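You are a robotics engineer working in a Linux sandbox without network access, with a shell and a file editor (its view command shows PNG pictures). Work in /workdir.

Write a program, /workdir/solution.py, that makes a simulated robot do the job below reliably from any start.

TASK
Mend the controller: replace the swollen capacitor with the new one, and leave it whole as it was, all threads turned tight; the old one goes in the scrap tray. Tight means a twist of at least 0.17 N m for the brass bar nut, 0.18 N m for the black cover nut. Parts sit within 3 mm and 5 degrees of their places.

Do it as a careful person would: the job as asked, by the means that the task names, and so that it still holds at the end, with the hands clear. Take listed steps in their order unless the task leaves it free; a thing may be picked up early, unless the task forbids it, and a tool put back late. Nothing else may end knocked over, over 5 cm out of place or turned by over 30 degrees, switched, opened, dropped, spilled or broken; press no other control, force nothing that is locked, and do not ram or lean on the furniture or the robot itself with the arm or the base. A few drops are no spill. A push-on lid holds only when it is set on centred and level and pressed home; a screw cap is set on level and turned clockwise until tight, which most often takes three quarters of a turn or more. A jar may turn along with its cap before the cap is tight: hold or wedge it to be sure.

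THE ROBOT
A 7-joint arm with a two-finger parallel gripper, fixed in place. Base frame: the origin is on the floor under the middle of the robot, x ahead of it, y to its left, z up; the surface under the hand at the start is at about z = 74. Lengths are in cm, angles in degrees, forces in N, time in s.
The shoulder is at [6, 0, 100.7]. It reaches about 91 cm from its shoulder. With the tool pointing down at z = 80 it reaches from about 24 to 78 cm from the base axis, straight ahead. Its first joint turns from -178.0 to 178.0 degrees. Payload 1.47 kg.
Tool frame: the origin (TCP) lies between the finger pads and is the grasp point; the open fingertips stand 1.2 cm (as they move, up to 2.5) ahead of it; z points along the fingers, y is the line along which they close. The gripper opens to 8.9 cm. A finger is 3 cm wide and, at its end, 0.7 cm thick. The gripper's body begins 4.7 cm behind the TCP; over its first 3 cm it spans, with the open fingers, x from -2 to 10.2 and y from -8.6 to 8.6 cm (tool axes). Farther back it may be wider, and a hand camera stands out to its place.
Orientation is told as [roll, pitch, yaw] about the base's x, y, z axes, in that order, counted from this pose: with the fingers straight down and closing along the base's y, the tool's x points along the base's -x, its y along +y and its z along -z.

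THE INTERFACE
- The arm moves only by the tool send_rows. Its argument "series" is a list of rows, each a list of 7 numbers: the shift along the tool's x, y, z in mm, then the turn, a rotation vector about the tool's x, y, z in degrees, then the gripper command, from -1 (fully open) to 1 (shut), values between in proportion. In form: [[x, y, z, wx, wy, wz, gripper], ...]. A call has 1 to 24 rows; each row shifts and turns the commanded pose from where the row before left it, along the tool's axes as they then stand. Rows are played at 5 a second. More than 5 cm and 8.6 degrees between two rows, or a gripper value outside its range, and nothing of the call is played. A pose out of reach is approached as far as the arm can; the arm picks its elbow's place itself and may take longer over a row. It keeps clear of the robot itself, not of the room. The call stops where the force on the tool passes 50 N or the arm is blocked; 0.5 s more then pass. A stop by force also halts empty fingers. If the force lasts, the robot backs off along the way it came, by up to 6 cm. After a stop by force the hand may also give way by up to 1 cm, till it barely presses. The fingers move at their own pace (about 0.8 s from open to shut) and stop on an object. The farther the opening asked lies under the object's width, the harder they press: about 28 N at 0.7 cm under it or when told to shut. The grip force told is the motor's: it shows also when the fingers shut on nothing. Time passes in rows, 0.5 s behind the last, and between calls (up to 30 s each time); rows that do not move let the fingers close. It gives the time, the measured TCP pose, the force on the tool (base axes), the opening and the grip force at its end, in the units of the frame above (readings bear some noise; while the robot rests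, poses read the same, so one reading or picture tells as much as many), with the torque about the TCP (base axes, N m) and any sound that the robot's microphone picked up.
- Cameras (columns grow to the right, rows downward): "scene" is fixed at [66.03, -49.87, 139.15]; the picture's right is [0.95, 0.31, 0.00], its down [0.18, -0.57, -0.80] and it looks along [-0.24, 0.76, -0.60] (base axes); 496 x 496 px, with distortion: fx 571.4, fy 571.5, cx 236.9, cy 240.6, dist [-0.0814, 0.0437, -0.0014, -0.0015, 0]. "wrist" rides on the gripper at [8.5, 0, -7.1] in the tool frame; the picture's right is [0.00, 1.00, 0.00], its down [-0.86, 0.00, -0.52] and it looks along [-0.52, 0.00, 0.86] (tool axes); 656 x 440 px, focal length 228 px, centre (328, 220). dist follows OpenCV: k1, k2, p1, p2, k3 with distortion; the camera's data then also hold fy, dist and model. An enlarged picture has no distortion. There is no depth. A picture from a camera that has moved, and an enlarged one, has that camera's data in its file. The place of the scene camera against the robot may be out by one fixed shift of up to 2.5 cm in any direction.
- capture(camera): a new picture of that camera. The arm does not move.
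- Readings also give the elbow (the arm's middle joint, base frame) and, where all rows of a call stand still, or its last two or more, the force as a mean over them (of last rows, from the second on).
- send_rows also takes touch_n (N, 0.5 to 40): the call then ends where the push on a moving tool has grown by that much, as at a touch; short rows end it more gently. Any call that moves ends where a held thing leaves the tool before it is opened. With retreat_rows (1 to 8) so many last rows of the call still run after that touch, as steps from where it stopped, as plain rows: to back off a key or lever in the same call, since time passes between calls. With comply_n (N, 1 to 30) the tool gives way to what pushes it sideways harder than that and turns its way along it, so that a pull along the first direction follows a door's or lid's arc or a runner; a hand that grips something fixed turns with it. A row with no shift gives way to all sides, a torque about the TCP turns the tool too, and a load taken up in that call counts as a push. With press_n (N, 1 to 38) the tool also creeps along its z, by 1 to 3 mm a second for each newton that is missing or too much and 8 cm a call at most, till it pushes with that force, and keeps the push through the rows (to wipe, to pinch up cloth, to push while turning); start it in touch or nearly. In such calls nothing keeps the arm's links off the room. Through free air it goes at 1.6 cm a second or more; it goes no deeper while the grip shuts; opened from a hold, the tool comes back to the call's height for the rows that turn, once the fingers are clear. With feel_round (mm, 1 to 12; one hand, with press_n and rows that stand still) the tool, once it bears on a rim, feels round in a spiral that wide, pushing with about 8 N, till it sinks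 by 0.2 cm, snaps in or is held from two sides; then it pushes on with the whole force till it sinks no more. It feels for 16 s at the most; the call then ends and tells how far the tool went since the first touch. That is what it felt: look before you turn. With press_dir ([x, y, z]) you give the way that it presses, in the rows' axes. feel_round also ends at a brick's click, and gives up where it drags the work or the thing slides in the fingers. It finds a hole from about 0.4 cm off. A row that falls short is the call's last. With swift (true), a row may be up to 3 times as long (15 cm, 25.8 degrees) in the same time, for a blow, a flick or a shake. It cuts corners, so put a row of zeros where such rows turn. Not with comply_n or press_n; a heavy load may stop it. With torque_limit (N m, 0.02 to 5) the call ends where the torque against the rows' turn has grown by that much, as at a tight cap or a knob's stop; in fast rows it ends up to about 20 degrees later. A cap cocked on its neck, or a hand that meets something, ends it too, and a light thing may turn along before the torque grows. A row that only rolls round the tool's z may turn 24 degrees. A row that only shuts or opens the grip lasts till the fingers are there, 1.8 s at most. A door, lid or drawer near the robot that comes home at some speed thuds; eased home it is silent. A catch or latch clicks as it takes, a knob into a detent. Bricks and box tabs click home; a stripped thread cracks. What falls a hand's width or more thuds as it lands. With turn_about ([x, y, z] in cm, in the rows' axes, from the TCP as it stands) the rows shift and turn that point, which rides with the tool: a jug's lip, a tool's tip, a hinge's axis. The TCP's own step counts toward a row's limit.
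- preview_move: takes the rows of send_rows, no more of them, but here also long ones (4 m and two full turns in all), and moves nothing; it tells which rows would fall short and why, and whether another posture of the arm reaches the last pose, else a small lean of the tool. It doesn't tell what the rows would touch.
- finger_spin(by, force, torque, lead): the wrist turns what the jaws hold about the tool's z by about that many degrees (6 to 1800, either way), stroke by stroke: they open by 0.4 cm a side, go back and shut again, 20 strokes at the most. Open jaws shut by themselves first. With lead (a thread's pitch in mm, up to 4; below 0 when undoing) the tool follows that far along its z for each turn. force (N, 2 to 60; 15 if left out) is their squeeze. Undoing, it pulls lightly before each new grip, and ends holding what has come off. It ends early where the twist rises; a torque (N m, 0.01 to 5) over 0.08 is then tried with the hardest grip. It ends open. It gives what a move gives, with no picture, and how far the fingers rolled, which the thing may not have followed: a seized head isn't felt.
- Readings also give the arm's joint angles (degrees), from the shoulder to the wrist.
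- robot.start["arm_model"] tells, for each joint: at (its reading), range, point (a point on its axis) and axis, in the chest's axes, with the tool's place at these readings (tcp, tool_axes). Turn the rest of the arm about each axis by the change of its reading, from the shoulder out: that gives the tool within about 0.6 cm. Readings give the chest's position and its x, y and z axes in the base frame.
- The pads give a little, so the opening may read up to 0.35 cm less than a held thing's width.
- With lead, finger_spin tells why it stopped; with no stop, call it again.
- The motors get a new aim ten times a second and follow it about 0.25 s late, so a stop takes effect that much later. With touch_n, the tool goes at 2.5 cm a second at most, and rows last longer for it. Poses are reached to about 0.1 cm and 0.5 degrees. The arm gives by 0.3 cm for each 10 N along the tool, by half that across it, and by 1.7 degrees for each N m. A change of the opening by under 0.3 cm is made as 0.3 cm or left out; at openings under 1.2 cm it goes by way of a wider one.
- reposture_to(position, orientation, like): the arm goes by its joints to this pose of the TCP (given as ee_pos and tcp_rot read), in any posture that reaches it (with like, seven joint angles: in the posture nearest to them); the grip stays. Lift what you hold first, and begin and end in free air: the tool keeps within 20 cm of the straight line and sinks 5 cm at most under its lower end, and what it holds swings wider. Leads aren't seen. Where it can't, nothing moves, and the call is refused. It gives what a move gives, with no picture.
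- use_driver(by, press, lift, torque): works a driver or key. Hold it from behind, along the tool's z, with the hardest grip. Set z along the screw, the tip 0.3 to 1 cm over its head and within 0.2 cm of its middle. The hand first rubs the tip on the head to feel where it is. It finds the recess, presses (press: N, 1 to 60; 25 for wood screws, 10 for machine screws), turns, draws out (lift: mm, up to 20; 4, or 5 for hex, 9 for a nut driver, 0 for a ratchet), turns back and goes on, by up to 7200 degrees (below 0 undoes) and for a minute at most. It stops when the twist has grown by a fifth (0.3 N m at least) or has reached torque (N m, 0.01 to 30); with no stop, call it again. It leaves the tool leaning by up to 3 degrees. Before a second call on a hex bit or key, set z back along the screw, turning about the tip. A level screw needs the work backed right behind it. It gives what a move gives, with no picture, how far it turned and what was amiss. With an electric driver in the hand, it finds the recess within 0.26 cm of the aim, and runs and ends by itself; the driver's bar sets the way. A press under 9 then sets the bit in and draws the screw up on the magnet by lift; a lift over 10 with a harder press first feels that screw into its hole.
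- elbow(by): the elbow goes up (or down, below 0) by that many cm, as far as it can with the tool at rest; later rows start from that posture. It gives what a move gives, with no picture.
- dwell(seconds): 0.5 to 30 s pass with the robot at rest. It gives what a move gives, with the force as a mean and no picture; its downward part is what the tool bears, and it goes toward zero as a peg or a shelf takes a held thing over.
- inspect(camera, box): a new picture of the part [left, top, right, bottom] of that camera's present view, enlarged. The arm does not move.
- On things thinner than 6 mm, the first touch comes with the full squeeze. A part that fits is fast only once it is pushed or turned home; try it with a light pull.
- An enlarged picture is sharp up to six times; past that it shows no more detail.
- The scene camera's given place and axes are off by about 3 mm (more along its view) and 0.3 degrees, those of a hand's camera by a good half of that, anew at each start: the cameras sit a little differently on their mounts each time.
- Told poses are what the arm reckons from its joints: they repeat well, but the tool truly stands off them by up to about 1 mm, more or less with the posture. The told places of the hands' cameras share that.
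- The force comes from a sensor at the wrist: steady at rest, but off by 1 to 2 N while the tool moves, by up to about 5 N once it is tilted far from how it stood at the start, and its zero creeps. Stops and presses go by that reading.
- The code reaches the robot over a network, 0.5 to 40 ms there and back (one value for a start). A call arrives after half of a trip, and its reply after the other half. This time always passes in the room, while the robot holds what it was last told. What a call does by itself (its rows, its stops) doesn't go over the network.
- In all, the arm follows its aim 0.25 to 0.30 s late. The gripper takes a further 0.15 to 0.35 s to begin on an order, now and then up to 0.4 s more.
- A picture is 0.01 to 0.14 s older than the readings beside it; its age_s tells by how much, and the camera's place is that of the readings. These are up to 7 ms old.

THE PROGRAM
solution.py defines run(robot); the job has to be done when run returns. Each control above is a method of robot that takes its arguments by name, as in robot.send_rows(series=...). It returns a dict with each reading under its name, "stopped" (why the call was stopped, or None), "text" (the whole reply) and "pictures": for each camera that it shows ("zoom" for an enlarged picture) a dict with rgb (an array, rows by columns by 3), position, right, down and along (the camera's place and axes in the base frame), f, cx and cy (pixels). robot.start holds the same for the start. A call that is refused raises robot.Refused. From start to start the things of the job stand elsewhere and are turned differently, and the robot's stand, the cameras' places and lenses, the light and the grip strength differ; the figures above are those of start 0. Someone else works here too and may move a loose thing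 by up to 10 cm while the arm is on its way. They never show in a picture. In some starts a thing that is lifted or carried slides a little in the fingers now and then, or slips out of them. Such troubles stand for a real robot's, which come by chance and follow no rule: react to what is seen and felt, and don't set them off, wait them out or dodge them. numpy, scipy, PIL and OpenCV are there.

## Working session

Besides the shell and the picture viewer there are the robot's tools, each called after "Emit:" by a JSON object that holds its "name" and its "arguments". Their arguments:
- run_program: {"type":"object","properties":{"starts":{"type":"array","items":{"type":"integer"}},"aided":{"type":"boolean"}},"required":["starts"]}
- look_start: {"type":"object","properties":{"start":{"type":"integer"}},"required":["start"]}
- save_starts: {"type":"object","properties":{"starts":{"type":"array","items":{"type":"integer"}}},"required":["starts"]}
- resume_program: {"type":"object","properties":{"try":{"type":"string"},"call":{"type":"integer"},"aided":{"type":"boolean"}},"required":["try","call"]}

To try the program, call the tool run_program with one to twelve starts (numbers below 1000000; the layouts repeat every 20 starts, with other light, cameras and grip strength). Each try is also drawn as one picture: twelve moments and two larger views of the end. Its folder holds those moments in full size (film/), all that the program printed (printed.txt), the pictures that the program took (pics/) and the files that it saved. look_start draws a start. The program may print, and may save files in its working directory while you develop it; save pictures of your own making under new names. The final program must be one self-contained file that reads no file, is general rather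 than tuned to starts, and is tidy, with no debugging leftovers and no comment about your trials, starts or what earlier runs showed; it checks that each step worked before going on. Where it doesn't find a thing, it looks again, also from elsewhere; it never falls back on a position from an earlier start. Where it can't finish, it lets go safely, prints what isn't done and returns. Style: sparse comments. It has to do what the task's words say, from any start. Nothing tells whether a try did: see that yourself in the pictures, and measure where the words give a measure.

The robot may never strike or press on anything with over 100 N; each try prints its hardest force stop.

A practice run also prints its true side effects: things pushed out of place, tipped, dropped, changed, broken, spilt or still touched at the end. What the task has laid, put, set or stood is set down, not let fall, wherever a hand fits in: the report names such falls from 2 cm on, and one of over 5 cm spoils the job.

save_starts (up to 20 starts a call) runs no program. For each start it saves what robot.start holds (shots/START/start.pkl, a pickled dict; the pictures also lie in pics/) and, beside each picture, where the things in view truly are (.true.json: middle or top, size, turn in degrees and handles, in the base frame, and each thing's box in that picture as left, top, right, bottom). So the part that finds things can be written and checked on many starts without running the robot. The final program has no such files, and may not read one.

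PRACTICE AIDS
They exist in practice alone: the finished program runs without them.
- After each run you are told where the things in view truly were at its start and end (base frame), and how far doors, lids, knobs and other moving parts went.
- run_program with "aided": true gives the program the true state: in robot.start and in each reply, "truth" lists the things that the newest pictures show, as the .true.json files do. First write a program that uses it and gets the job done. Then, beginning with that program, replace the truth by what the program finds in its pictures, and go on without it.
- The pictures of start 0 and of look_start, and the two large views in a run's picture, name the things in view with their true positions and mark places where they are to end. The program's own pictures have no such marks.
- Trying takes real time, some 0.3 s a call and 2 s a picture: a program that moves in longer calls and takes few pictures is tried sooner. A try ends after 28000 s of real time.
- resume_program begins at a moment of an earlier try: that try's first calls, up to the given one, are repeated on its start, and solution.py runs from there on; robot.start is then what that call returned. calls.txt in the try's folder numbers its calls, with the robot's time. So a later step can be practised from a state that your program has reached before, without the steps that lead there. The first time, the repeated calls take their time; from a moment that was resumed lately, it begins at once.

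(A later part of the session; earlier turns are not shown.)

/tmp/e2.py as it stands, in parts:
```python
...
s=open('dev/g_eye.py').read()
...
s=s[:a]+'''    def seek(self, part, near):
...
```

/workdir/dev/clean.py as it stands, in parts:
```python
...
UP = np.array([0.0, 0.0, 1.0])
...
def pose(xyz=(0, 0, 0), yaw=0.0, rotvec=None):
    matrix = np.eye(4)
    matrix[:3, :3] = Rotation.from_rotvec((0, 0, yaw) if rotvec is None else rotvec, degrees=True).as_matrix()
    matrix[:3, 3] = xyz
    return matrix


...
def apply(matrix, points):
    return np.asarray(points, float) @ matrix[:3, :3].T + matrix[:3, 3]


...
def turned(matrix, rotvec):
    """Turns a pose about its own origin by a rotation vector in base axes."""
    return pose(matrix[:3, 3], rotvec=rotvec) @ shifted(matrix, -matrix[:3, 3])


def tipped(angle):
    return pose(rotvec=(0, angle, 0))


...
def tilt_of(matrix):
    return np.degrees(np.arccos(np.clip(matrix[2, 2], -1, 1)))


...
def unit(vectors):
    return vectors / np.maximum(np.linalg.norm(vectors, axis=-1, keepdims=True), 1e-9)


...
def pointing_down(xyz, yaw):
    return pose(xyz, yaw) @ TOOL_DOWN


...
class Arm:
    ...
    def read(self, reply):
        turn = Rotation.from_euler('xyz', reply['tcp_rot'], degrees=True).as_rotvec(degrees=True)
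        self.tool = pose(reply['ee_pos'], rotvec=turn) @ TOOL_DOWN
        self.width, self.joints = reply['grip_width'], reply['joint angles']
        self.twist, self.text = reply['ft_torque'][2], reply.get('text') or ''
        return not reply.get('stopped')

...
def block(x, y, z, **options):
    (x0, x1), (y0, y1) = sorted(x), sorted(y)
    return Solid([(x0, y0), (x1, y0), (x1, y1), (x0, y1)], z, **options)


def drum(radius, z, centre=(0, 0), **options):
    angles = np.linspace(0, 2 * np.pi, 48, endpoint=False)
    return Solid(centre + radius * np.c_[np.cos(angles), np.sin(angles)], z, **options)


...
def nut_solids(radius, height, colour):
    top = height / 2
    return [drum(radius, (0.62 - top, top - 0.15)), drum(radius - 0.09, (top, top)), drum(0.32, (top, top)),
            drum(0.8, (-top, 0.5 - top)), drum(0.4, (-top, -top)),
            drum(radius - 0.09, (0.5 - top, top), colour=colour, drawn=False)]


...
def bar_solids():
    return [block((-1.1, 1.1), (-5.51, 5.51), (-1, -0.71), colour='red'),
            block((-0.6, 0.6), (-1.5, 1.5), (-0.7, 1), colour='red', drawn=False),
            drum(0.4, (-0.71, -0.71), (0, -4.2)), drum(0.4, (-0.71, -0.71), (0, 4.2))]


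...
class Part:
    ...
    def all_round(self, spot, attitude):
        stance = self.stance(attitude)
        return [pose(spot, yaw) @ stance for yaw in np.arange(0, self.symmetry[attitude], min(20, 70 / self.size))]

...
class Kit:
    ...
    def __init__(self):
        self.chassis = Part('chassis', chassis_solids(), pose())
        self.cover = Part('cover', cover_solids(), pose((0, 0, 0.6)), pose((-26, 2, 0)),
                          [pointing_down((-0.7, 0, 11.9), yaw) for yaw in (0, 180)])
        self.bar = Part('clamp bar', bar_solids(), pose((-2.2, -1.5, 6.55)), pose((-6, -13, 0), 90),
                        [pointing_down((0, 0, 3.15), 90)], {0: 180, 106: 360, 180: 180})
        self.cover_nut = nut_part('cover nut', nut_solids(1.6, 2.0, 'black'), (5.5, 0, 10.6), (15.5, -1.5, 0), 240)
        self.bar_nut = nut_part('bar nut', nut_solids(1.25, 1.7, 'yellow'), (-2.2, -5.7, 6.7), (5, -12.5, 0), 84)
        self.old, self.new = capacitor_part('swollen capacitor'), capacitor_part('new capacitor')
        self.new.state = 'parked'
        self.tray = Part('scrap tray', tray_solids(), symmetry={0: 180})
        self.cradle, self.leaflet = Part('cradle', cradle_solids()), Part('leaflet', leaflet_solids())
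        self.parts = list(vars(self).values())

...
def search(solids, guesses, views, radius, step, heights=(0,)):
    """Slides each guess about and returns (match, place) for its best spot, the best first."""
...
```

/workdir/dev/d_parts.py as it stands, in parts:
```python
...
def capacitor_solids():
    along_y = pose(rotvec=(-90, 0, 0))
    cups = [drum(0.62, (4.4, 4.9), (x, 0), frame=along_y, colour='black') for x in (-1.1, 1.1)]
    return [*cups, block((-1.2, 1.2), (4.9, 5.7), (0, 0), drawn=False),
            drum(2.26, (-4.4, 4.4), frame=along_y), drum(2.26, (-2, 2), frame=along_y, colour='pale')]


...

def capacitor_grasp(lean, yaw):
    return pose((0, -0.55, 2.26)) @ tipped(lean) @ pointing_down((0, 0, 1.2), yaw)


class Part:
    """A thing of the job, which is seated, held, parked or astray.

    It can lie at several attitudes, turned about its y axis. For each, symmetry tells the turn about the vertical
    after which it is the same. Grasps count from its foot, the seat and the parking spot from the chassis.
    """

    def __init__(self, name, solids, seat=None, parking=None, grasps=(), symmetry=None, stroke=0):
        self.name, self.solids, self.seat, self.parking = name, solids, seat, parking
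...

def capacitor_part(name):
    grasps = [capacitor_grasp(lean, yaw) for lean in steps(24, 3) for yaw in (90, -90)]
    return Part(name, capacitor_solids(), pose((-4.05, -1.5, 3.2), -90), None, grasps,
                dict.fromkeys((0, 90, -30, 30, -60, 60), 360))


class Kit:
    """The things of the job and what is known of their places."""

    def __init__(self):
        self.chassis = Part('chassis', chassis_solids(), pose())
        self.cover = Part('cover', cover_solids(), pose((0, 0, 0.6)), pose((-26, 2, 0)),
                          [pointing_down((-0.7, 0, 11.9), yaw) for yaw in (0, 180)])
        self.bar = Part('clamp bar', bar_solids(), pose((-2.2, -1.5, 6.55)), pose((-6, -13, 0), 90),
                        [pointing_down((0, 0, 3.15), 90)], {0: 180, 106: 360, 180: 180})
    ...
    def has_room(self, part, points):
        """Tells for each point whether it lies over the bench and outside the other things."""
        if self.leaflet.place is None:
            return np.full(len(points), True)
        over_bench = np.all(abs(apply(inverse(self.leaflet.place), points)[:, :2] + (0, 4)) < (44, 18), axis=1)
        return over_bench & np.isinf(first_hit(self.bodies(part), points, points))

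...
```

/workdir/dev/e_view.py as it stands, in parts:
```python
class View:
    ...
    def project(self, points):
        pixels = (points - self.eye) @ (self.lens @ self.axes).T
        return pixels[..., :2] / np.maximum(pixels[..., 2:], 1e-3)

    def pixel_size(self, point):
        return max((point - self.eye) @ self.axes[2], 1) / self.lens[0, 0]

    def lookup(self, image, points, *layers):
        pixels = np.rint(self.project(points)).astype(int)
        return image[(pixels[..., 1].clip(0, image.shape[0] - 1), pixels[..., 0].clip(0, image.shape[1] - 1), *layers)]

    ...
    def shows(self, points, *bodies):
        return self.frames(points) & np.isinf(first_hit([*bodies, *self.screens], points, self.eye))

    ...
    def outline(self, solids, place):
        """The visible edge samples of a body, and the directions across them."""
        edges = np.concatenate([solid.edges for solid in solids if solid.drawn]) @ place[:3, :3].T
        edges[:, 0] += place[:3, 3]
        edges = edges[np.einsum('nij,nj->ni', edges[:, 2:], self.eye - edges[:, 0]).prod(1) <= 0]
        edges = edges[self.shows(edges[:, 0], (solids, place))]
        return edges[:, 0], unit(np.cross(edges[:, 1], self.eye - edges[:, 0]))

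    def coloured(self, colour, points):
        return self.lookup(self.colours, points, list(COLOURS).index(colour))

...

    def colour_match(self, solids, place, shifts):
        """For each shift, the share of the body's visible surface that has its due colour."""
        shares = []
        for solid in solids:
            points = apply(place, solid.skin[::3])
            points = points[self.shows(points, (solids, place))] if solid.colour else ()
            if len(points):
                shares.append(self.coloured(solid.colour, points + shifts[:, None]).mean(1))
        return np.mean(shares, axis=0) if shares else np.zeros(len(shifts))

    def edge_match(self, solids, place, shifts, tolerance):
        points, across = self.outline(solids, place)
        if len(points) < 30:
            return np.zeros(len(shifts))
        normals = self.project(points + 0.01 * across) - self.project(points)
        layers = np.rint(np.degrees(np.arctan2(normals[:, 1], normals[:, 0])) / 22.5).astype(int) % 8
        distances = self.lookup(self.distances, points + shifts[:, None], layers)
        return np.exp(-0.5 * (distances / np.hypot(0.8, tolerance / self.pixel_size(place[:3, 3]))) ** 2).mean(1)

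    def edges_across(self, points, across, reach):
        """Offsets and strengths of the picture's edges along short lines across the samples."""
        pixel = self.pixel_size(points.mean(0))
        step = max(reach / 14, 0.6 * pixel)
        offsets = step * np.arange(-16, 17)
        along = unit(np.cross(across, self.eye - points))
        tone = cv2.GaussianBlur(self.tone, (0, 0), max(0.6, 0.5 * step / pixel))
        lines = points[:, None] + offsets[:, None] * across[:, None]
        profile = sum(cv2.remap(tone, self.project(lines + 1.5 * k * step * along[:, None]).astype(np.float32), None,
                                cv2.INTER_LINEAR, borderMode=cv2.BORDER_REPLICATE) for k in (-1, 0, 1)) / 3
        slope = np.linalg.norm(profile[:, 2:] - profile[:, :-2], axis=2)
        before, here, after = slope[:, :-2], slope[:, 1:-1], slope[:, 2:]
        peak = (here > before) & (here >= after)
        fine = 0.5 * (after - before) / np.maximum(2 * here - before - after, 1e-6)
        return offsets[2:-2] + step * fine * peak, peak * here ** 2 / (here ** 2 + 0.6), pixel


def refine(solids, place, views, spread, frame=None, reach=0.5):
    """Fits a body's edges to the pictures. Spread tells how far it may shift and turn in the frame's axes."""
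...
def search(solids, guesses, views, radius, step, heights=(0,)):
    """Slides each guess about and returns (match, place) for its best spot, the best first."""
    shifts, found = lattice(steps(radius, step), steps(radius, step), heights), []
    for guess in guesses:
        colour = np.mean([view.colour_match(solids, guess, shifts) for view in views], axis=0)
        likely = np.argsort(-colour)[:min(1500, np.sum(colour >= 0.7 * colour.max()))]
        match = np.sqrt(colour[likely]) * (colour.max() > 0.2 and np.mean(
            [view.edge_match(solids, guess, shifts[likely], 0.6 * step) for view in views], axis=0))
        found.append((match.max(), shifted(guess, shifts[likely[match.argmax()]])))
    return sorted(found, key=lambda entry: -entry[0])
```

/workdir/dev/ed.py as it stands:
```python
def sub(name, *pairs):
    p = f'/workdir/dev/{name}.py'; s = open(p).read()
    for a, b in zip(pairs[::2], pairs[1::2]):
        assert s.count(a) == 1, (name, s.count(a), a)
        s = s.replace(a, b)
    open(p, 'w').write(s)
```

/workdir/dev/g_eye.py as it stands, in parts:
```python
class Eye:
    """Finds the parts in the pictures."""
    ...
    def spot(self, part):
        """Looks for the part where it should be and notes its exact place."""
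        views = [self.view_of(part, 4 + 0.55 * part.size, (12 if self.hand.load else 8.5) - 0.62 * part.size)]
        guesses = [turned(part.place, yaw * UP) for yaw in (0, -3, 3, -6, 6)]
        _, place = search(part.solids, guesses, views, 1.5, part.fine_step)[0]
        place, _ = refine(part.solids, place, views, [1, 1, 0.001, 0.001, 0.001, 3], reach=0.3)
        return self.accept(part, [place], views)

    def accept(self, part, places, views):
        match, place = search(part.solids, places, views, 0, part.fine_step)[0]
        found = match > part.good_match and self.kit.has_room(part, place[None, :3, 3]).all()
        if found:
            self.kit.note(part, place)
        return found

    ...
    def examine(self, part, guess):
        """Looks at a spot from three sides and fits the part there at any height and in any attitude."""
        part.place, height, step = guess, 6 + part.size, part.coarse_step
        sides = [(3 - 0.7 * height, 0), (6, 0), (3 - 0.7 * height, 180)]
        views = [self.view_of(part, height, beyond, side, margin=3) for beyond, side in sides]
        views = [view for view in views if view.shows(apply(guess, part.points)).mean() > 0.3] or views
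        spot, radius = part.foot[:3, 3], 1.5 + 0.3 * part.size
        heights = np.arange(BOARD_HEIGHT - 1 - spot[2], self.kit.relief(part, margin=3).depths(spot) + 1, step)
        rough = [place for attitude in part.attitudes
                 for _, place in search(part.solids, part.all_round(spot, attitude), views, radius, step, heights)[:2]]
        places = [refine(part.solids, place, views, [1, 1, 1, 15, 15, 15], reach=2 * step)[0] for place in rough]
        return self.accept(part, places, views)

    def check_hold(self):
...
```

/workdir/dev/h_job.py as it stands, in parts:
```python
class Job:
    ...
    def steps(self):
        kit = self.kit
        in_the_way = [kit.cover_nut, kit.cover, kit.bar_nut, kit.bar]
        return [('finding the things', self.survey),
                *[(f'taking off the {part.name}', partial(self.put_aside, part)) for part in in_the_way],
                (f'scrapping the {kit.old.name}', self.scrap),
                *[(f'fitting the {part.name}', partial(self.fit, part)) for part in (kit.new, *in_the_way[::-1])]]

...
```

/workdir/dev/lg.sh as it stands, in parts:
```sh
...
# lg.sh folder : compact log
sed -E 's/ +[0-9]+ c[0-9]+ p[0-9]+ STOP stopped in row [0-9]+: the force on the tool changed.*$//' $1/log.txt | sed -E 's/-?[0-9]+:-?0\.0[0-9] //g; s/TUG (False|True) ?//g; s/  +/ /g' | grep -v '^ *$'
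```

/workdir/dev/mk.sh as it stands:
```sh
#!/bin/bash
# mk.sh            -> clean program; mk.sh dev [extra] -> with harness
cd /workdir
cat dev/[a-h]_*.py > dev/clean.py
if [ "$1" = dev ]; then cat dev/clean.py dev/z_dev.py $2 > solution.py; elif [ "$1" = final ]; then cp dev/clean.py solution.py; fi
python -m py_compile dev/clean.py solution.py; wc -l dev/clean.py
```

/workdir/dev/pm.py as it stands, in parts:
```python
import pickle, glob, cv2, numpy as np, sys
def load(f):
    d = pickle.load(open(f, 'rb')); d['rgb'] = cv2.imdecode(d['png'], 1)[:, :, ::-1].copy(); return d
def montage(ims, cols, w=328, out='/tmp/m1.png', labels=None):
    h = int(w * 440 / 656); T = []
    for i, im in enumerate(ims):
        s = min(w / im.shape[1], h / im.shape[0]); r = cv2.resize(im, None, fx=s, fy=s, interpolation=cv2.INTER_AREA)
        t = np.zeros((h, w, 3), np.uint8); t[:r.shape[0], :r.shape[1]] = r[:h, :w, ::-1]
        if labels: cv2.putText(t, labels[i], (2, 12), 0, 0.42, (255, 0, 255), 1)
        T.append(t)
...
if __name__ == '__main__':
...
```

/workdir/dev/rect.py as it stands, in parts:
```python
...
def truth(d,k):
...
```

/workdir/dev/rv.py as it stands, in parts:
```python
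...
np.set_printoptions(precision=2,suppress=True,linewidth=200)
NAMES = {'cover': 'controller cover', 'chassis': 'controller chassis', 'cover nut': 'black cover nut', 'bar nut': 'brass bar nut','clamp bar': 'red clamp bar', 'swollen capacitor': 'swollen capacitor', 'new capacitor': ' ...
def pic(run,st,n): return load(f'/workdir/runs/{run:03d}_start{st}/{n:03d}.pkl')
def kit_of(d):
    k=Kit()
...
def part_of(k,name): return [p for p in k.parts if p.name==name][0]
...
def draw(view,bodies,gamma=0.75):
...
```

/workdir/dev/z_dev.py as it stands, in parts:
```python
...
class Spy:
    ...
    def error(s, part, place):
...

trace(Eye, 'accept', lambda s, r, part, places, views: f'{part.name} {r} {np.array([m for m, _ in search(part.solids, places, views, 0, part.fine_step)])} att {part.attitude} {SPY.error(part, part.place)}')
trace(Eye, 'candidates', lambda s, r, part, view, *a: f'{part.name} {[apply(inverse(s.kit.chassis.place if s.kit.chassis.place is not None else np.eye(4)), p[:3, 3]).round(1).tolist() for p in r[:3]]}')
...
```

View /tmp/m1.png

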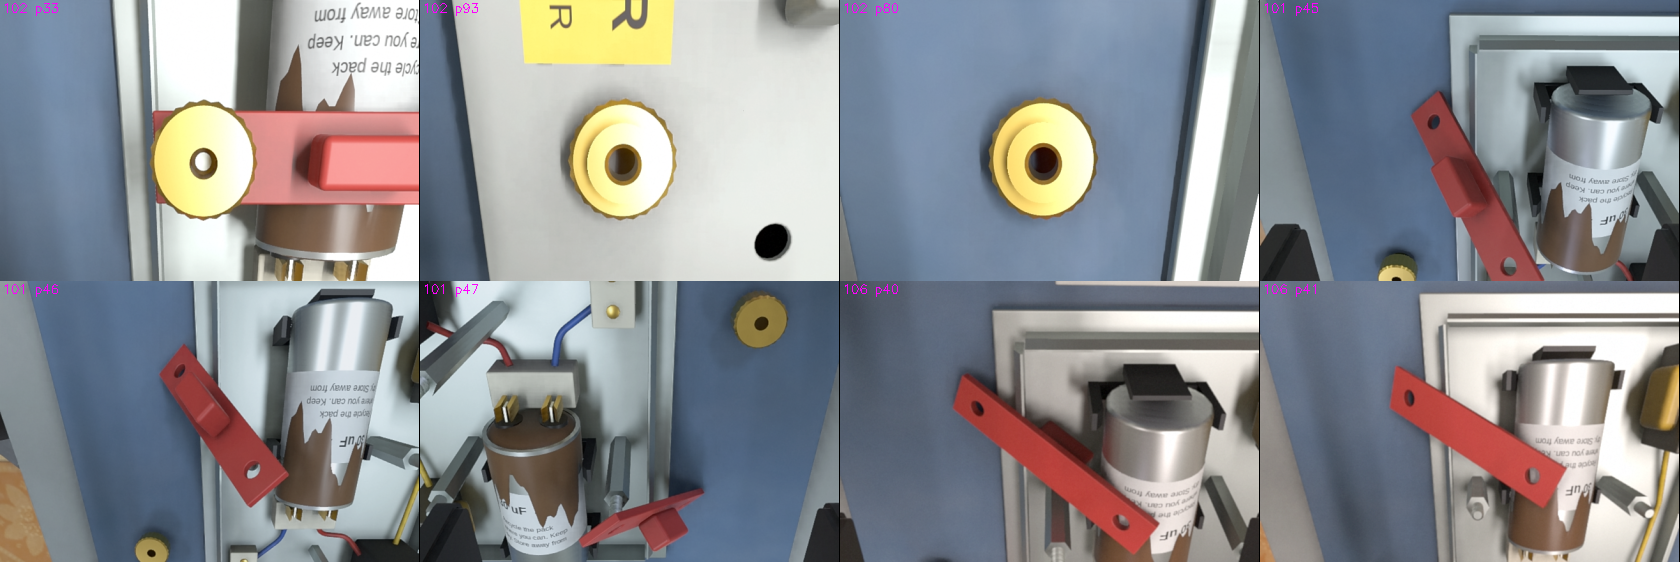

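```bash
cd /workdir && cat > dev/xb.py <<'EOF'
# offline bench for Eye.examine / Eye.spot
exec(open('/workdir/dev/rv.py').read())
import re, os
CENTRE = {'cover': (0, 0, 5.6), 'chassis': (0, 0, 5.2), 'scrap tray': (0, 0, 1.7), 'new capacitor': (0, .6, 0), 'swollen capacitor': (0, .6, 0)}
def cases(runs, kind='examine'):
    for f in sorted(sum((glob.glob(f'/workdir/runs/{r:03d}_start*') for r in runs),[])):
        run,st=map(int,re.search(r'(\d+)_start(\d+)',f).groups())
        log=open(f+'/log.txt').read()
        pat=r'p(\d+) examine (.*?) (True|False)' if kind=='examine' else r'p(\d+) accept (.*?) (True|False) \[[\d.]+\]'
        for n,name,ok in re.findall(pat,log): yield run,st,int(n),name,ok
class FakeEye(Eye):
    def __init__(s,run,st,ns,name):
        s.d=[pic(run,st,n) for n in ns]; s.kit=kit_of(s.d[0]); s.part=part_of(s.kit,name)
        log=open(f'/workdir/runs/{run:03d}_start{st}/log.txt').read()
        c=int(re.search(r'p(\d+) calibrate',log).group(1))
        s.gains=155/np.percentile(pic(run,st,c)['rgb'],60,axis=(0,1)) if ns[0]>c else 1.0
        s.views=[view_of(d,s.kit,s.part) for d in s.d]
        for v in s.views: v.gains=s.gains
        s.queue=list(s.views); s.truth=s.d[-1]['known'].get(NAMES[name]); s.ranked=[]
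    def view_of(s,*a,**k): return s.queue.pop(0)
    def accept(s,part,places,views):
        s.ranked=search(part.solids,places,views,0,part.fine_step); return Eye.accept(s,part,places,views)
    def err(s,place): return np.linalg.norm(apply(place,CENTRE.get(s.part.name,(0,0,0)))-s.truth['centre'])
    def report(s,k=3): return ' | '.join(f'{m:.2f} e{s.err(p):.2f} t{tilt_of(p):.0f}' for m,p in s.ranked[:k])+f'  true tilt {s.truth["tilt"]}'
def exam(run,st,n,name):
    e=FakeEye(run,st,[n-2,n-1,n],name); e.start=e.err(e.part.place); t=time.process_time(); e.ok=e.examine(e.part,e.part.place); e.cpu=time.process_time()-t; return e
def spotc(run,st,n,name):
    e=FakeEye(run,st,[n],name); e.start=e.err(e.part.place); e.ok=e.spot(e.part); return e
EOF
cat > /tmp/t4.py <<'EOF'
exec(open('/workdir/dev/xb.py').read())
ims=[]
for c in [(25,109,97,'bar nut'),(25,102,131,'bar nut'),(25,108,47,'swollen capacitor')]:
    e=exam(*c); print(c,e.report(6))
    ims+=[draw(v,[(e.part.solids,e.ranked[0][1])]) for v in e.views]
montage(ims,3,500)
EOF
OMP_NUM_THREADS=1 python /tmp/t4.py
```

```text
(25, 109, 97, 'bar nut') 0.58 e0.26 t170 | 0.57 e0.29 t7 | 0.56 e0.25 t171 | 0.54 e0.29 t7 | 0.50 e0.35 t92 | 0.38 e0.32 t85  true tilt 90
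(25, 102, 131, 'bar nut') 0.74 e0.16 t90 | 0.74 e0.16 t90 | 0.59 e0.50 t8 | 0.58 e0.51 t3 | 0.58 e0.18 t175 | 0.58 e0.17 t174  true tilt 90
(25, 108, 47, 'swollen capacitor') 0.69 e0.19 t1 | 0.64 e0.19 t1 | 0.62 e0.19 t27 | 0.60 e0.06 t32 | 0.60 e0.06 t29 | 0.60 e0.06 t32  true tilt 90
```

View /tmp/m1.png

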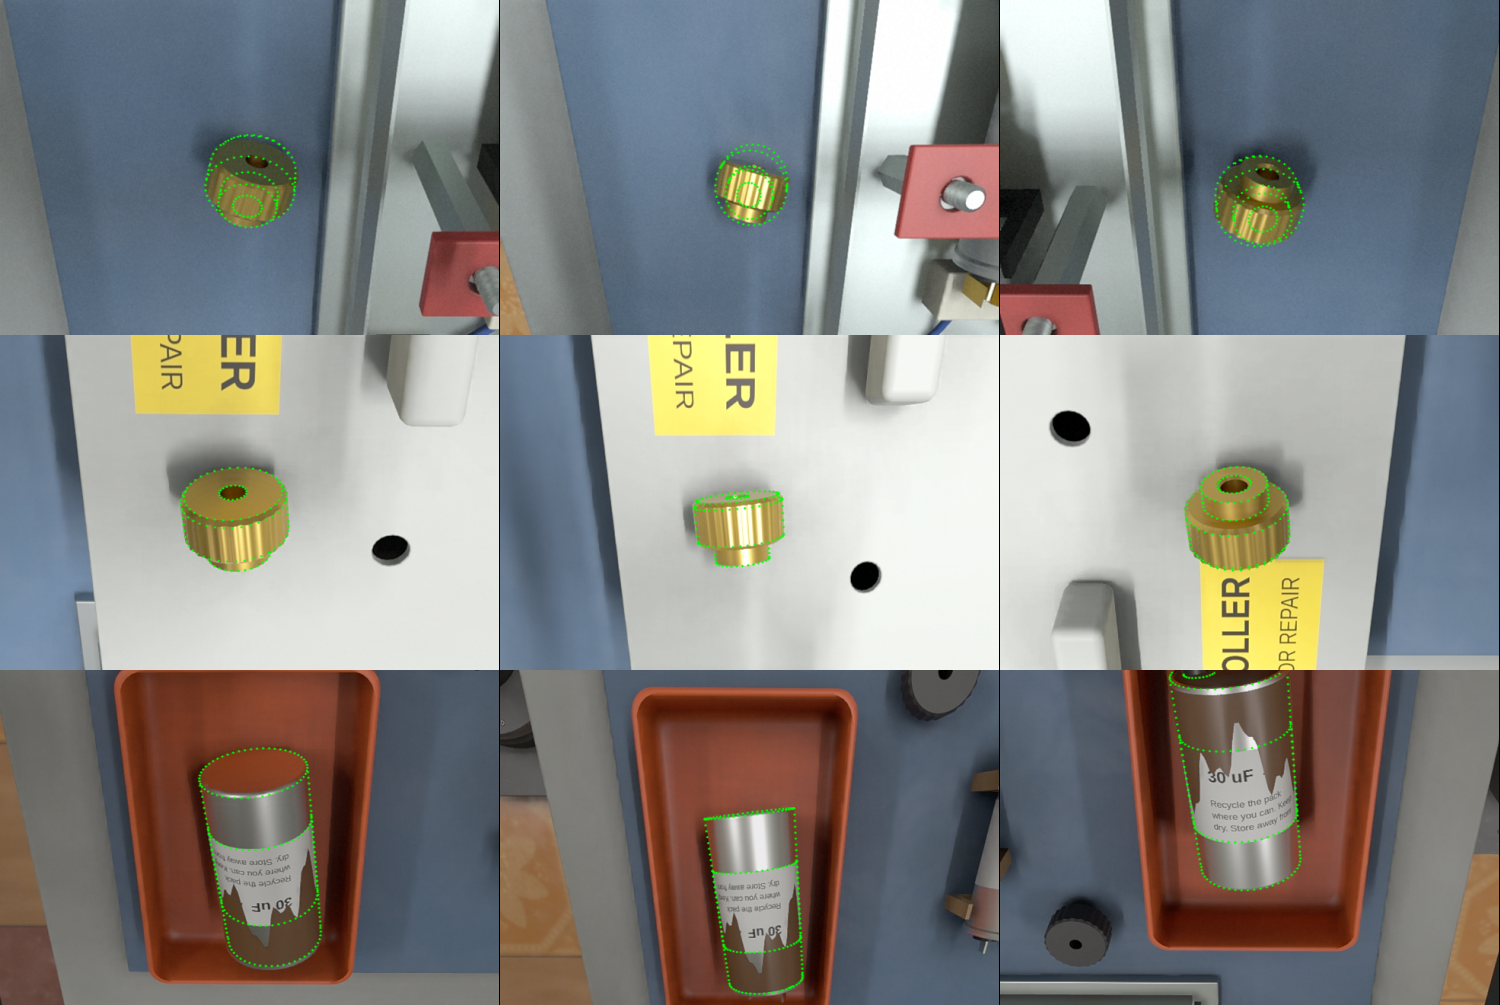

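```bash
cd /workdir && cat > /tmp/e3.py <<'EOF'
exec(open('dev/ed.py').read())
sub('a_head', """    'red':""", """    'brass': ((30, 68), (0.2, 1), (0.1, 1)),
    'red':""")
sub('d_parts', '''    return [drum(radius, (0.62 - top, top - 0.15)), drum(radius - 0.09, (top, top)), drum(0.32, (top, top)),
            drum(0.8, (-top, 0.5 - top)), drum(0.4, (-top, -top)),
''', '''    return [drum(radius - 0.09, (top, top)), drum(0.32, (top, top)), drum(0.8, (-top, 0.5 - top)),
            drum(0.4, (-top, -top)), drum(radius, (0.62 - top, top - 0.15), colour=colour),
''', "1.7, 'yellow')", "1.7, 'brass')",
"block((-0.6, 0.6), (-1.5, 1.5), (-0.7, 1), colour='red', drawn=False),", "block((-0.6, 0.6), (-1.5, 1.5), (-0.7, 0.95), colour='red', drawn=False),\n            block((-0.58, 0.58), (-1.48, 1.48), (0.95, 0.95)),")
s=open('dev/e_view.py').read()
a=s.index("        shares = []\n        for solid in solids:\n            points = apply(place, solid.skin"); b=s.index("    def edge_match")
s=s[:a]+'''        hits = []
        for solid in [solid for solid in solids if solid.colour]:
            points = apply(place, solid.skin[::3])
            hits.extend(self.coloured(solid.colour, points[self.shows(points, (solids, place)), None] + shifts))
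        return np.mean(hits, axis=0) if hits else np.zeros(len(shifts))

'''+s[b:]
open('dev/e_view.py','w').write(s)
sub('g_eye', '''        rough = [place for attitude in part.attitudes
                 for _, place in search(part.solids, part.all_round(spot, attitude), views, radius, step, heights)[:2]]
        places = [refine(part.solids, place, views, [1, 1, 1, 15, 15, 15], reach=2 * step)[0] for place in rough]
        return self.accept(part, places, views)
''', '''
        def fits(guesses, heights):
            return [refine(part.solids, place, views, [1, 1, 1, 15, 15, 15], reach=2 * step)[0]
                    for _, place in search(part.solids, guesses, views, radius, step, heights)[:2]]

        places = [place for attitude in part.attitudes for place in fits(part.all_round(spot, attitude), heights)]
        for pitches in steps(45, 15), [0]:
            _, best = search(part.solids, places, views, 0, step)[0]
            places += fits([best @ pose(rotvec=(pitch, 0, 0)) @ tipped(roll)
                            for pitch in pitches for roll in range(0, 360, 30)], steps(2, step))
        return self.accept(part, places, views)
''')
EOF
python /tmp/e3.py; dev/mk.sh; cat > /tmp/t5.py <<'EOF'
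exec(open('/workdir/dev/xb.py').read())
C=[c for c in cases([24,25]) if c[2]>16]
seen={}
k=int(sys.argv[1])
sel=[]
for c in C:
    d=pic(c[0],c[1],c[2]); g=d['parts'][c[3]][0][:3,3]; t=np.array(d['known'][NAMES[c[3]]]['centre'])
    key=(c[0],c[1],c[3],tuple(np.round(g/4)),tuple(np.round(t)),d['known'][NAMES[c[3]]]['tilt'])
    if key in seen: continue
    seen[key]=1; sel.append((c,np.linalg.norm(g-t)))
near=[c for c,e in sel if e<4]; far=[c for c,e in sel if e>=4]
print(len(near),len(far))
for c in (near if sys.argv[2]=='near' else far[::2])[k::2]:
    e=exam(*c[:4]); print(*c,f'start {e.start:.1f}',e.report(),f'{e.cpu:.0f}s',flush=True)
EOF
export OMP_NUM_THREADS=1; (python /tmp/t5.py 0 near > /tmp/o0.txt 2>&1 &  python /tmp/t5.py 1 near > /tmp/o1.txt 2>&1; wait); sort -k4,5 /tmp/o0.txt /tmp/o1.txt
```

```text
1114 dev/clean.py
56 218
56 218
25 102 109 bar nut True start 0.1 0.88 e0.21 t90 | 0.88 e0.21 t90 | 0.87 e0.21 t90  true tilt 90 5s
25 102 122 bar nut True start 2.2 0.93 e0.14 t0 | 0.93 e0.14 t1 | 0.93 e0.14 t1  true tilt 0 6s
25 102 131 bar nut True start 0.1 0.85 e0.16 t90 | 0.85 e0.16 t90 | 0.85 e0.16 t90  true tilt 90 4s
25 102 37 bar nut False start 0.8 0.86 e0.18 t0 | 0.86 e0.18 t0 | 0.86 e0.18 t0  true tilt 0 4s
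25 102 79 bar nut True start 0.1 0.80 e0.13 t180 | 0.79 e0.61 t0 | 0.79 e0.61 t0  true tilt 180 3s
25 102 92 bar nut True start 0.7 0.91 e0.14 t180 | 0.91 e0.14 t180 | 0.91 e0.14 t180  true tilt 180 6s
25 103 120 bar nut True start 0.1 0.90 e0.10 t90 | 0.90 e0.10 t90 | 0.90 e0.10 t90  true tilt 90 5s
25 103 37 bar nut True start 0.2 0.81 e0.07 t179 | 0.80 e0.07 t179 | 0.80 e0.07 t179  true tilt 180 3s
25 103 98 bar nut True start 0.6 0.90 e0.08 t180 | 0.90 e0.08 t180 | 0.90 e0.08 t180  true tilt 180 6s
25 108 115 bar nut True start 1.2 0.85 e0.09 t180 | 0.84 e0.55 t0 | 0.83 e0.55 t0  true tilt 180 4s
25 108 130 bar nut True start 0.2 0.87 e0.09 t179 | 0.86 e0.09 t179 | 0.86 e0.09 t179  true tilt 180 6s
25 108 137 bar nut True start 0.1 0.86 e0.18 t90 | 0.86 e0.18 t90 | 0.86 e0.18 t90  true tilt 90 5s
25 108 184 bar nut True start 0.1 0.91 e0.03 t0 | 0.91 e0.03 t1 | 0.91 e0.03 t0  true tilt 0 6s
25 109 97 bar nut False start 0.1 0.60 e0.06 t90 | 0.53 e0.39 t34 | 0.53 e0.34 t36  true tilt 90 4s
25 101 47 clamp bar False start 3.9 0.89 e0.17 t49 | 0.80 e1.93 t130 | 0.79 e1.75 t129  true tilt 49 5s
25 101 53 clamp bar False start 2.8 0.50 e3.14 t93 | 0.47 e3.51 t93 | 0.44 e3.48 t96  true tilt 49 6s
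25 106 42 clamp bar False start 1.4 0.89 e0.33 t148 | 0.89 e0.33 t148 | 0.89 e0.32 t148  true tilt 147 5s
25 108 94 clamp bar True start 0.1 0.82 e0.12 t107 | 0.81 e0.13 t108 | 0.81 e0.13 t108  true tilt 107 4s
25 108 99 clamp bar True start 0.4 0.91 e1.47 t169 | 0.91 e1.47 t169 | 0.91 e1.49 t178  true tilt 9 5s
25 109 78 clamp bar True start 1.7 0.96 e1.53 t173 | 0.96 e1.55 t175 | 0.96 e1.53 t173  true tilt 8 5s
24 101 26 cover nut True start 0.0 0.56 e0.14 t0 | 0.55 e0.15 t0 | 0.55 e0.15 t0  true tilt 0 4s
24 102 108 cover nut True start 2.5 0.90 e0.20 t1 | 0.90 e0.20 t1 | 0.89 e0.20 t1  true tilt 0 8s
24 102 116 cover nut True start 0.2 0.54 e0.12 t2 | 0.53 e0.13 t1 | 0.51 e0.13 t0  true tilt 0 4s
24 102 36 cover nut False start 0.1 0.91 e0.16 t1 | 0.91 e0.16 t1 | 0.91 e0.16 t1  true tilt 0 8s
24 102 87 cover nut False start 0.6 0.93 e0.16 t1 | 0.93 e0.16 t1 | 0.93 e0.16 t1  true tilt 0 8s
24 103 26 cover nut True start 0.2 0.51 e0.08 t1 | 0.51 e0.08 t0 | 0.51 e0.08 t0  true tilt 0 4s
24 104 23 cover nut True start 0.1 0.42 e0.18 t1 | 0.42 e0.18 t1 | 0.42 e0.18 t1  true tilt 0 7s
24 107 23 cover nut True start 0.1 0.44 e0.18 t180 | 0.42 e0.69 t1 | 0.42 e0.69 t1  true tilt 180 6s
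24 109 23 cover nut False start 0.1 0.93 e0.11 t0 | 0.93 e0.11 t0 | 0.93 e0.11 t0  true tilt 0 7s
24 112 26 cover nut True start 0.1 0.55 e0.14 t1 | 0.55 e0.14 t0 | 0.55 e0.14 t1  true tilt 0 4s
24 114 23 cover nut True start 0.2 0.50 e0.17 t1 | 0.50 e0.17 t1 | 0.49 e0.17 t1  true tilt 0 6s
24 117 26 cover nut True start 0.1 0.51 e0.19 t1 | 0.50 e0.19 t1 | 0.50 e0.19 t1  true tilt 0 4s
25 102 23 cover nut True start 0.1 0.95 e0.13 t0 | 0.94 e0.13 t0 | 0.94 e0.13 t0  true tilt 0 7s
25 109 23 cover nut True start 0.1 0.95 e0.09 t0 | 0.94 e0.09 t1 | 0.94 e0.09 t0  true tilt 0 7s
24 101 17 new capacitor True start 0.5 0.86 e0.14 t3 | 0.85 e0.14 t1 | 0.85 e0.14 t179  true tilt 90 12s
24 103 17 new capacitor True start 0.4 0.86 e0.04 t179 | 0.86 e0.04 t179 | 0.86 e0.04 t2  true tilt 90 12s
24 104 17 new capacitor True start 0.5 0.81 e0.17 t173 | 0.81 e0.15 t177 | 0.81 e0.14 t2  true tilt 90 12s
24 107 17 new capacitor True start 0.4 0.87 e0.08 t2 | 0.87 e0.08 t179 | 0.87 e0.08 t5  true tilt 90 13s
24 108 17 new capacitor True start 0.4 0.87 e0.11 t1 | 0.87 e0.11 t0 | 0.87 e0.11 t0  true tilt 90 13s
24 109 17 new capacitor True start 0.6 0.87 e0.16 t1 | 0.87 e0.16 t1 | 0.87 e0.16 t1  true tilt 90 12s
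24 110 17 new capacitor True start 0.4 0.84 e0.21 t1 | 0.84 e0.20 t3 | 0.84 e0.20 t180  true tilt 90 12s
24 112 17 new capacitor True start 0.5 0.85 e0.09 t177 | 0.84 e0.09 t179 | 0.83 e0.10 t6  true tilt 90 12s
24 114 17 new capacitor True start 0.4 0.86 e0.20 t0 | 0.86 e0.20 t4 | 0.86 e0.19 t1  true tilt 90 12s
24 117 17 new capacitor True start 0.5 0.86 e0.22 t1 | 0.85 e0.21 t2 | 0.85 e0.21 t1  true tilt 90 13s
25 101 17 new capacitor True start 0.5 0.82 e0.15 t1 | 0.82 e0.15 t1 | 0.82 e0.15 t1  true tilt 90 12s
25 102 17 new capacitor True start 0.4 0.87 e0.13 t1 | 0.87 e0.13 t1 | 0.87 e0.13 t1  true tilt 90 12s
25 103 17 new capacitor True start 0.4 0.87 e0.06 t1 | 0.87 e0.07 t0 | 0.87 e0.07 t0  true tilt 90 12s
25 106 17 new capacitor True start 0.5 0.84 e0.26 t1 | 0.84 e0.26 t1 | 0.84 e0.26 t1  true tilt 90 12s
25 108 17 new capacitor True start 0.4 0.88 e0.07 t1 | 0.88 e0.07 t1 | 0.88 e0.07 t1  true tilt 90 12s
25 108 58 new capacitor True start 1.9 0.82 e0.08 t27 | 0.81 e0.08 t28 | 0.81 e0.10 t24  true tilt 95 25s
25 108 65 new capacitor True start 0.3 0.88 e0.04 t54 | 0.88 e0.04 t126 | 0.88 e0.04 t126  true tilt 90 16s
25 109 17 new capacitor True start 0.4 0.84 e0.10 t1 | 0.84 e0.10 t1 | 0.84 e0.10 t1  true tilt 90 12s
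25 109 56 new capacitor True start 1.7 0.86 e0.10 t35 | 0.85 e0.10 t144 | 0.85 e0.09 t146  true tilt 107 24s
25 109 63 new capacitor True start 1.5 0.85 e0.14 t5 | 0.85 e0.14 t6 | 0.84 e0.14 t2  true tilt 90 12s
24 108 109 swollen capacitor True start 3.4 0.68 e0.05 t95 | 0.68 e0.05 t96 | 0.68 e0.05 t96  true tilt 90 13s
25 108 42 swollen capacitor True start 3.8 0.67 e0.16 t57 | 0.66 e0.16 t58 | 0.66 e0.16 t58  true tilt 90 12s
```

```bash
cd /workdir && cat > /tmp/e4.py <<'EOF'
exec(open('dev/ed.py').read())
s=open('dev/e_view.py').read()
a=s.index("    def colour_match"); b=s.index("    def edges_across")
s=s[:a]+'''    def colour_hits(self, solids, place, shifts):
        """For each visible sample of a body's surface and each shift, whether it has its due colour."""
        for solid in [solid for solid in solids if solid.colour]:
            points = apply(place, solid.skin[::3])
            yield from self.coloured(solid.colour, points[self.shows(points, (solids, place)), None] + shifts)

    def edge_hits(self, solids, place, shifts, tolerance):
        """For each visible sample of a body's edges and each shift, how well it meets an edge of the picture."""
        points, across = self.outline(solids, place)
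        normals = self.project(points + 0.01 * across) - self.project(points)
        layers = np.rint(np.degrees(np.arctan2(normals[:, 1], normals[:, 0])) / 22.5).astype(int) % 8
        distances = self.lookup(self.distances, points[:, None] + shifts, layers[:, None])
        return np.exp(-0.5 * (distances / np.hypot(0.8, tolerance / self.pixel_size(place[:3, 3]))) ** 2)

'''+s[b:]
a=s.index("        colour = np.mean([view.colour_match"); b=s.index("        found.append((match.max()")
s=s[:a]+'''        hits = [hit for view in views for hit in view.colour_hits(solids, guess, shifts)]
        colour = sum(hits, np.zeros(len(shifts))) / max(len(hits), 5)
        likely = np.argsort(-colour)[:np.sum(colour > max(0.2, 0.7 * colour.max())).clip(1, 1500)]
        hits = np.vstack([view.edge_hits(solids, guess, shifts[likely], 0.6 * step) for view in views])
        match = np.sqrt(colour[likely]) * hits.sum(0) / max(len(hits), 50 * len(views))
'''+s[b:]
open('dev/e_view.py','w').write(s)
sub('g_eye', '''        views = [view for view in views if view.shows(apply(guess, part.points)).mean() > 0.3] or views
''', '',
"sides = [(3 - 0.7 * height, 0), (6, 0), (3 - 0.7 * height, 180)]", "sides = [(6, 0), *[(3 - 0.7 * height, side) for side in (0, -90, 180)]]",
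"from three sides and fits", "from four sides and fits",
'''        places = [place for attitude in part.attitudes for place in fits(''', '''        def evidence(place):
            match, _ = search(part.solids, [place], views, 0, part.fine_step)[0]
            return (match - 0.3) * sum(len(view.outline(part.solids, place)[0]) for view in views)

        places = [place for attitude in part.attitudes for place in fits(''',
'''            _, best = search(part.solids, places, views, 0, step)[0]
            places += fits([best @ pose(rotvec=(pitch, 0, 0)) @ tipped(roll)
                            for pitch in pitches for roll in range(0, 360, 30)], steps(2, step))
        return self.accept(part, places, views)
''', '''            best = max(places, key=evidence)
            leaning = [best @ pose(rotvec=(pitch, 0, 0)) @ tipped(roll) for pitch in pitches for roll in range(0, 360, 30)]
            places = [best, *fits(leaning, steps(2, step))]
        return self.accept(part, max(places, key=evidence), views)
''',
"return self.accept(part, [place], views)", "return self.accept(part, place, views)",
'''    def accept(self, part, places, views):
        match, place = search(part.solids, places, views, 0, part.fine_step)[0]
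        found = match > part.good_match and self.kit.has_room(part, place[None, :3, 3]).all()
''', '''    def accept(self, part, place, views):
        match, _ = search(part.solids, [place], views, 0, part.fine_step)[0]
        found = match > part.good_match and (part.state == 'seated' or self.kit.has_room(part, place[None, :3, 3]).all())
''')
s=open('dev/d_parts.py').read()
a=s.index("def capacitor_part"); b=s.index("class Kit")
s=s[:a]+'''class Capacitor(Part):
    def __init__(self, name):
        grasps = [pose((0, -0.55, 2.26)) @ tipped(lean) @ pointing_down((0, 0, 1.2), yaw)
                  for lean in steps(24, 3) for yaw in (90, -90)]
        super().__init__(name, capacitor_solids(), pose((-4.05, -1.5, 3.2), -90), None, grasps,
                         dict.fromkeys((0, 90, -30, 30, -60, 60, -90), 360))

    def put(self, place):
        super().put(place @ tipped(180 if place[2, 2] < 0 else 0))


'''+s[b:]
a=s.index("def capacitor_grasp"); b=s.index("class Part")
s=s[:a]+s[b:]
s=s.replace('capacitor_part(','Capacitor(')
open('dev/d_parts.py','w').write(s)
sub('z_dev', "lambda s, r, part, places, views: f'{part.name} {r} {np.array([m for m, _ in search(part.solids, places, views, 0, part.fine_step)])} att {part.attitude} {SPY.error(part, part.place)}')",
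 "lambda s, r, part, place, views: f'{part.name} {r} {len(views)}v {search(part.solids, [place], views, 0, part.fine_step)[0][0]:.2f} att {part.attitude} {SPY.error(part, place)}')")
sub('xb', "    def view_of(s,*a,**k): return s.queue.pop(0)\n    def accept(s,part,places,views):\n        s.ranked=search(part.solids,places,views,0,part.fine_step); return Eye.accept(s,part,places,views)",
 "    def view_of(s,*a,**k): return s.queue.pop(0) if s.queue else s.views[1]\n    def accept(s,part,place,views):\n        s.ranked=search(part.solids,[place],views,0,part.fine_step); return Eye.accept(s,part,place,views)",
 "[n-2,n-1,n]", "range(n-(2 if run<26 else 3),n+1)", r"(True|False) \[[\d.]+\]'", r"(True|False) (?:1v|\[[\d.]+\])'")
EOF
python /tmp/e4.py; dev/mk.sh; sed -i "s/if c\[2\]>16\]/if c[2]>17]/" /tmp/t5.py
export OMP_NUM_THREADS=1; (python /tmp/t5.py 0 near > /tmp/o0.txt 2>&1 &  python /tmp/t5.py 1 near > /tmp/o1.txt 2>&1; wait); sort -k4,5 /tmp/o0.txt /tmp/o1.txt
```

```text
1116 dev/clean.py
41 217
41 217
25 102 109 bar nut True start 0.1 0.87 e0.21 t90  true tilt 90 6s
25 102 122 bar nut True start 2.2 0.62 e4.75 t88  true tilt 0 11s
25 102 131 bar nut True start 0.1 0.79 e0.16 t90  true tilt 90 5s
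25 102 37 bar nut False start 0.8 0.86 e0.18 t0  true tilt 0 6s
25 102 79 bar nut True start 0.1 0.77 e0.13 t180  true tilt 180 5s
25 102 92 bar nut True start 0.7 0.90 e0.14 t180  true tilt 180 7s
25 103 120 bar nut True start 0.1 0.87 e0.10 t90  true tilt 90 6s
25 103 37 bar nut True start 0.2 0.80 e0.08 t179  true tilt 180 5s
25 103 98 bar nut True start 0.6 0.92 e0.09 t180  true tilt 180 7s
25 108 115 bar nut True start 1.2 0.82 e0.08 t180  true tilt 180 5s
25 108 130 bar nut True start 0.2 0.88 e0.10 t179  true tilt 180 7s
25 108 137 bar nut True start 0.1 0.85 e0.18 t89  true tilt 90 7s
25 108 184 bar nut True start 0.1 0.92 e0.04 t0  true tilt 0 8s
25 109 97 bar nut False start 0.1 0.51 e0.06 t90  true tilt 90 4s
25 101 47 clamp bar False start 3.9 0.51 e2.88 t91  true tilt 49 8s
25 101 53 clamp bar False start 2.8 0.55 e3.31 t93  true tilt 49 7s
25 106 42 clamp bar False start 1.4 0.45 e2.92 t94  true tilt 147 10s
25 108 94 clamp bar True start 0.1 0.83 e0.09 t107  true tilt 107 5s
25 108 99 clamp bar True start 0.4 0.92 e0.07 t10  true tilt 9 6s
25 109 78 clamp bar True start 1.7 0.93 e0.21 t8  true tilt 8 6s
24 101 26 cover nut True start 0.0 0.60 e0.15 t0  true tilt 0 5s
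24 102 108 cover nut True start 2.5 0.89 e0.20 t0  true tilt 0 9s
24 102 116 cover nut True start 0.2 0.58 e0.13 t1  true tilt 0 6s
24 102 36 cover nut False start 0.1 0.93 e0.16 t1  true tilt 0 9s
24 102 87 cover nut False start 0.6 0.94 e0.15 t1  true tilt 0 9s
24 103 26 cover nut True start 0.2 0.58 e0.08 t1  true tilt 0 5s
24 104 23 cover nut True start 0.1 0.50 e0.18 t1  true tilt 0 8s
24 107 23 cover nut True start 0.1 0.52 e0.18 t180  true tilt 180 7s
24 109 23 cover nut False start 0.1 0.94 e0.11 t0  true tilt 0 8s
24 112 26 cover nut True start 0.1 0.57 e0.15 t2  true tilt 0 5s
24 114 23 cover nut True start 0.2 0.55 e0.17 t1  true tilt 0 6s
24 117 26 cover nut True start 0.1 0.60 e0.19 t4  true tilt 0 6s
25 102 23 cover nut True start 0.1 0.95 e0.13 t0  true tilt 0 9s
25 109 23 cover nut True start 0.1 0.95 e0.09 t0  true tilt 0 8s
25 108 58 new capacitor True start 1.9 0.83 e0.09 t13  true tilt 95 40s
25 108 65 new capacitor True start 0.3 0.87 e0.04 t126  true tilt 90 24s
25 108 72 new capacitor True start 0.4 0.86 e0.04 t30  true tilt 90 18s
25 109 56 new capacitor True start 1.7 0.86 e0.10 t90  true tilt 107 39s
25 109 63 new capacitor True start 1.5 0.82 e0.14 t3  true tilt 90 18s
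24 108 109 swollen capacitor True start 3.4 0.67 e0.15 t93  true tilt 90 18s
25 108 42 swollen capacitor True start 3.8 0.68 e0.18 t61  true tilt 90 19s
```

```bash
cd /workdir && cat > /tmp/e5.py <<'EOF'
exec(open('dev/ed.py').read())
sub('g_eye', "return (match - 0.3) * sum(len(view.outline(part.solids, place)[0]) for view in views)", "return match ** 3 * sum(len(view.outline(part.solids, place)[0]) for view in views)",
'''            leaning = [best @ pose(rotvec=(pitch, 0, 0)) @ tipped(roll) for pitch in pitches for roll in range(0, 360, 30)]
''','''            leaning = [turned(best, pitch * unit(np.cross(best[:3, 1], UP))) @ tipped(roll)
                       for pitch in pitches for roll in range(0, 360, 30)]
''')
EOF
python /tmp/e5.py; dev/mk.sh; cat > /tmp/t4.py <<'EOF'
exec(open('/workdir/dev/xb.py').read())
ims=[]
for c in [(25,109,97,'bar nut'),(24,104,23,'cover nut'),(24,103,26,'cover nut')]:
    e=exam(*c); print(c,e.report(6)); P=e.ranked[0][1]; z=np.zeros((1,3))
    for v in e.views:
        h=list(v.colour_hits(e.part.solids,P,z)); g=v.edge_hits(e.part.solids,P,z,0.6*e.part.fine_step)
        print(len(h),np.mean(h),len(g),g.mean())
        im=draw(v,[(e.part.solids,P)]); im[v.distances.min(2)==0]=(255,0,0); ims.append(im[110:330,164:492])
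montage(ims,3,500)
EOF
OMP_NUM_THREADS=1 python /tmp/t4.py 2>/dev/null
```

```text
1117 dev/clean.py
(25, 109, 97, 'bar nut') 0.61 e0.06 t90  true tilt 90
9 0.3333333333333333 125 0.914551217674401
9 0.3333333333333333 131 0.8336812646145235
7 1.0 148 0.9467394916347566
(24, 104, 23, 'cover nut') 0.50 e0.18 t1  true tilt 0
14 0.0 138 1.4303454367442764e-47
14 0.7142857142857143 131 0.9608837492250307
15 0.6666666666666666 136 0.8771256980504777
(24, 103, 26, 'cover nut') 0.58 e0.08 t1  true tilt 0
15 0.13333333333333333 138 0.20019625645680578
14 0.7857142857142857 132 0.9583527044467839
14 0.6428571428571429 139 0.9613395777009446
```

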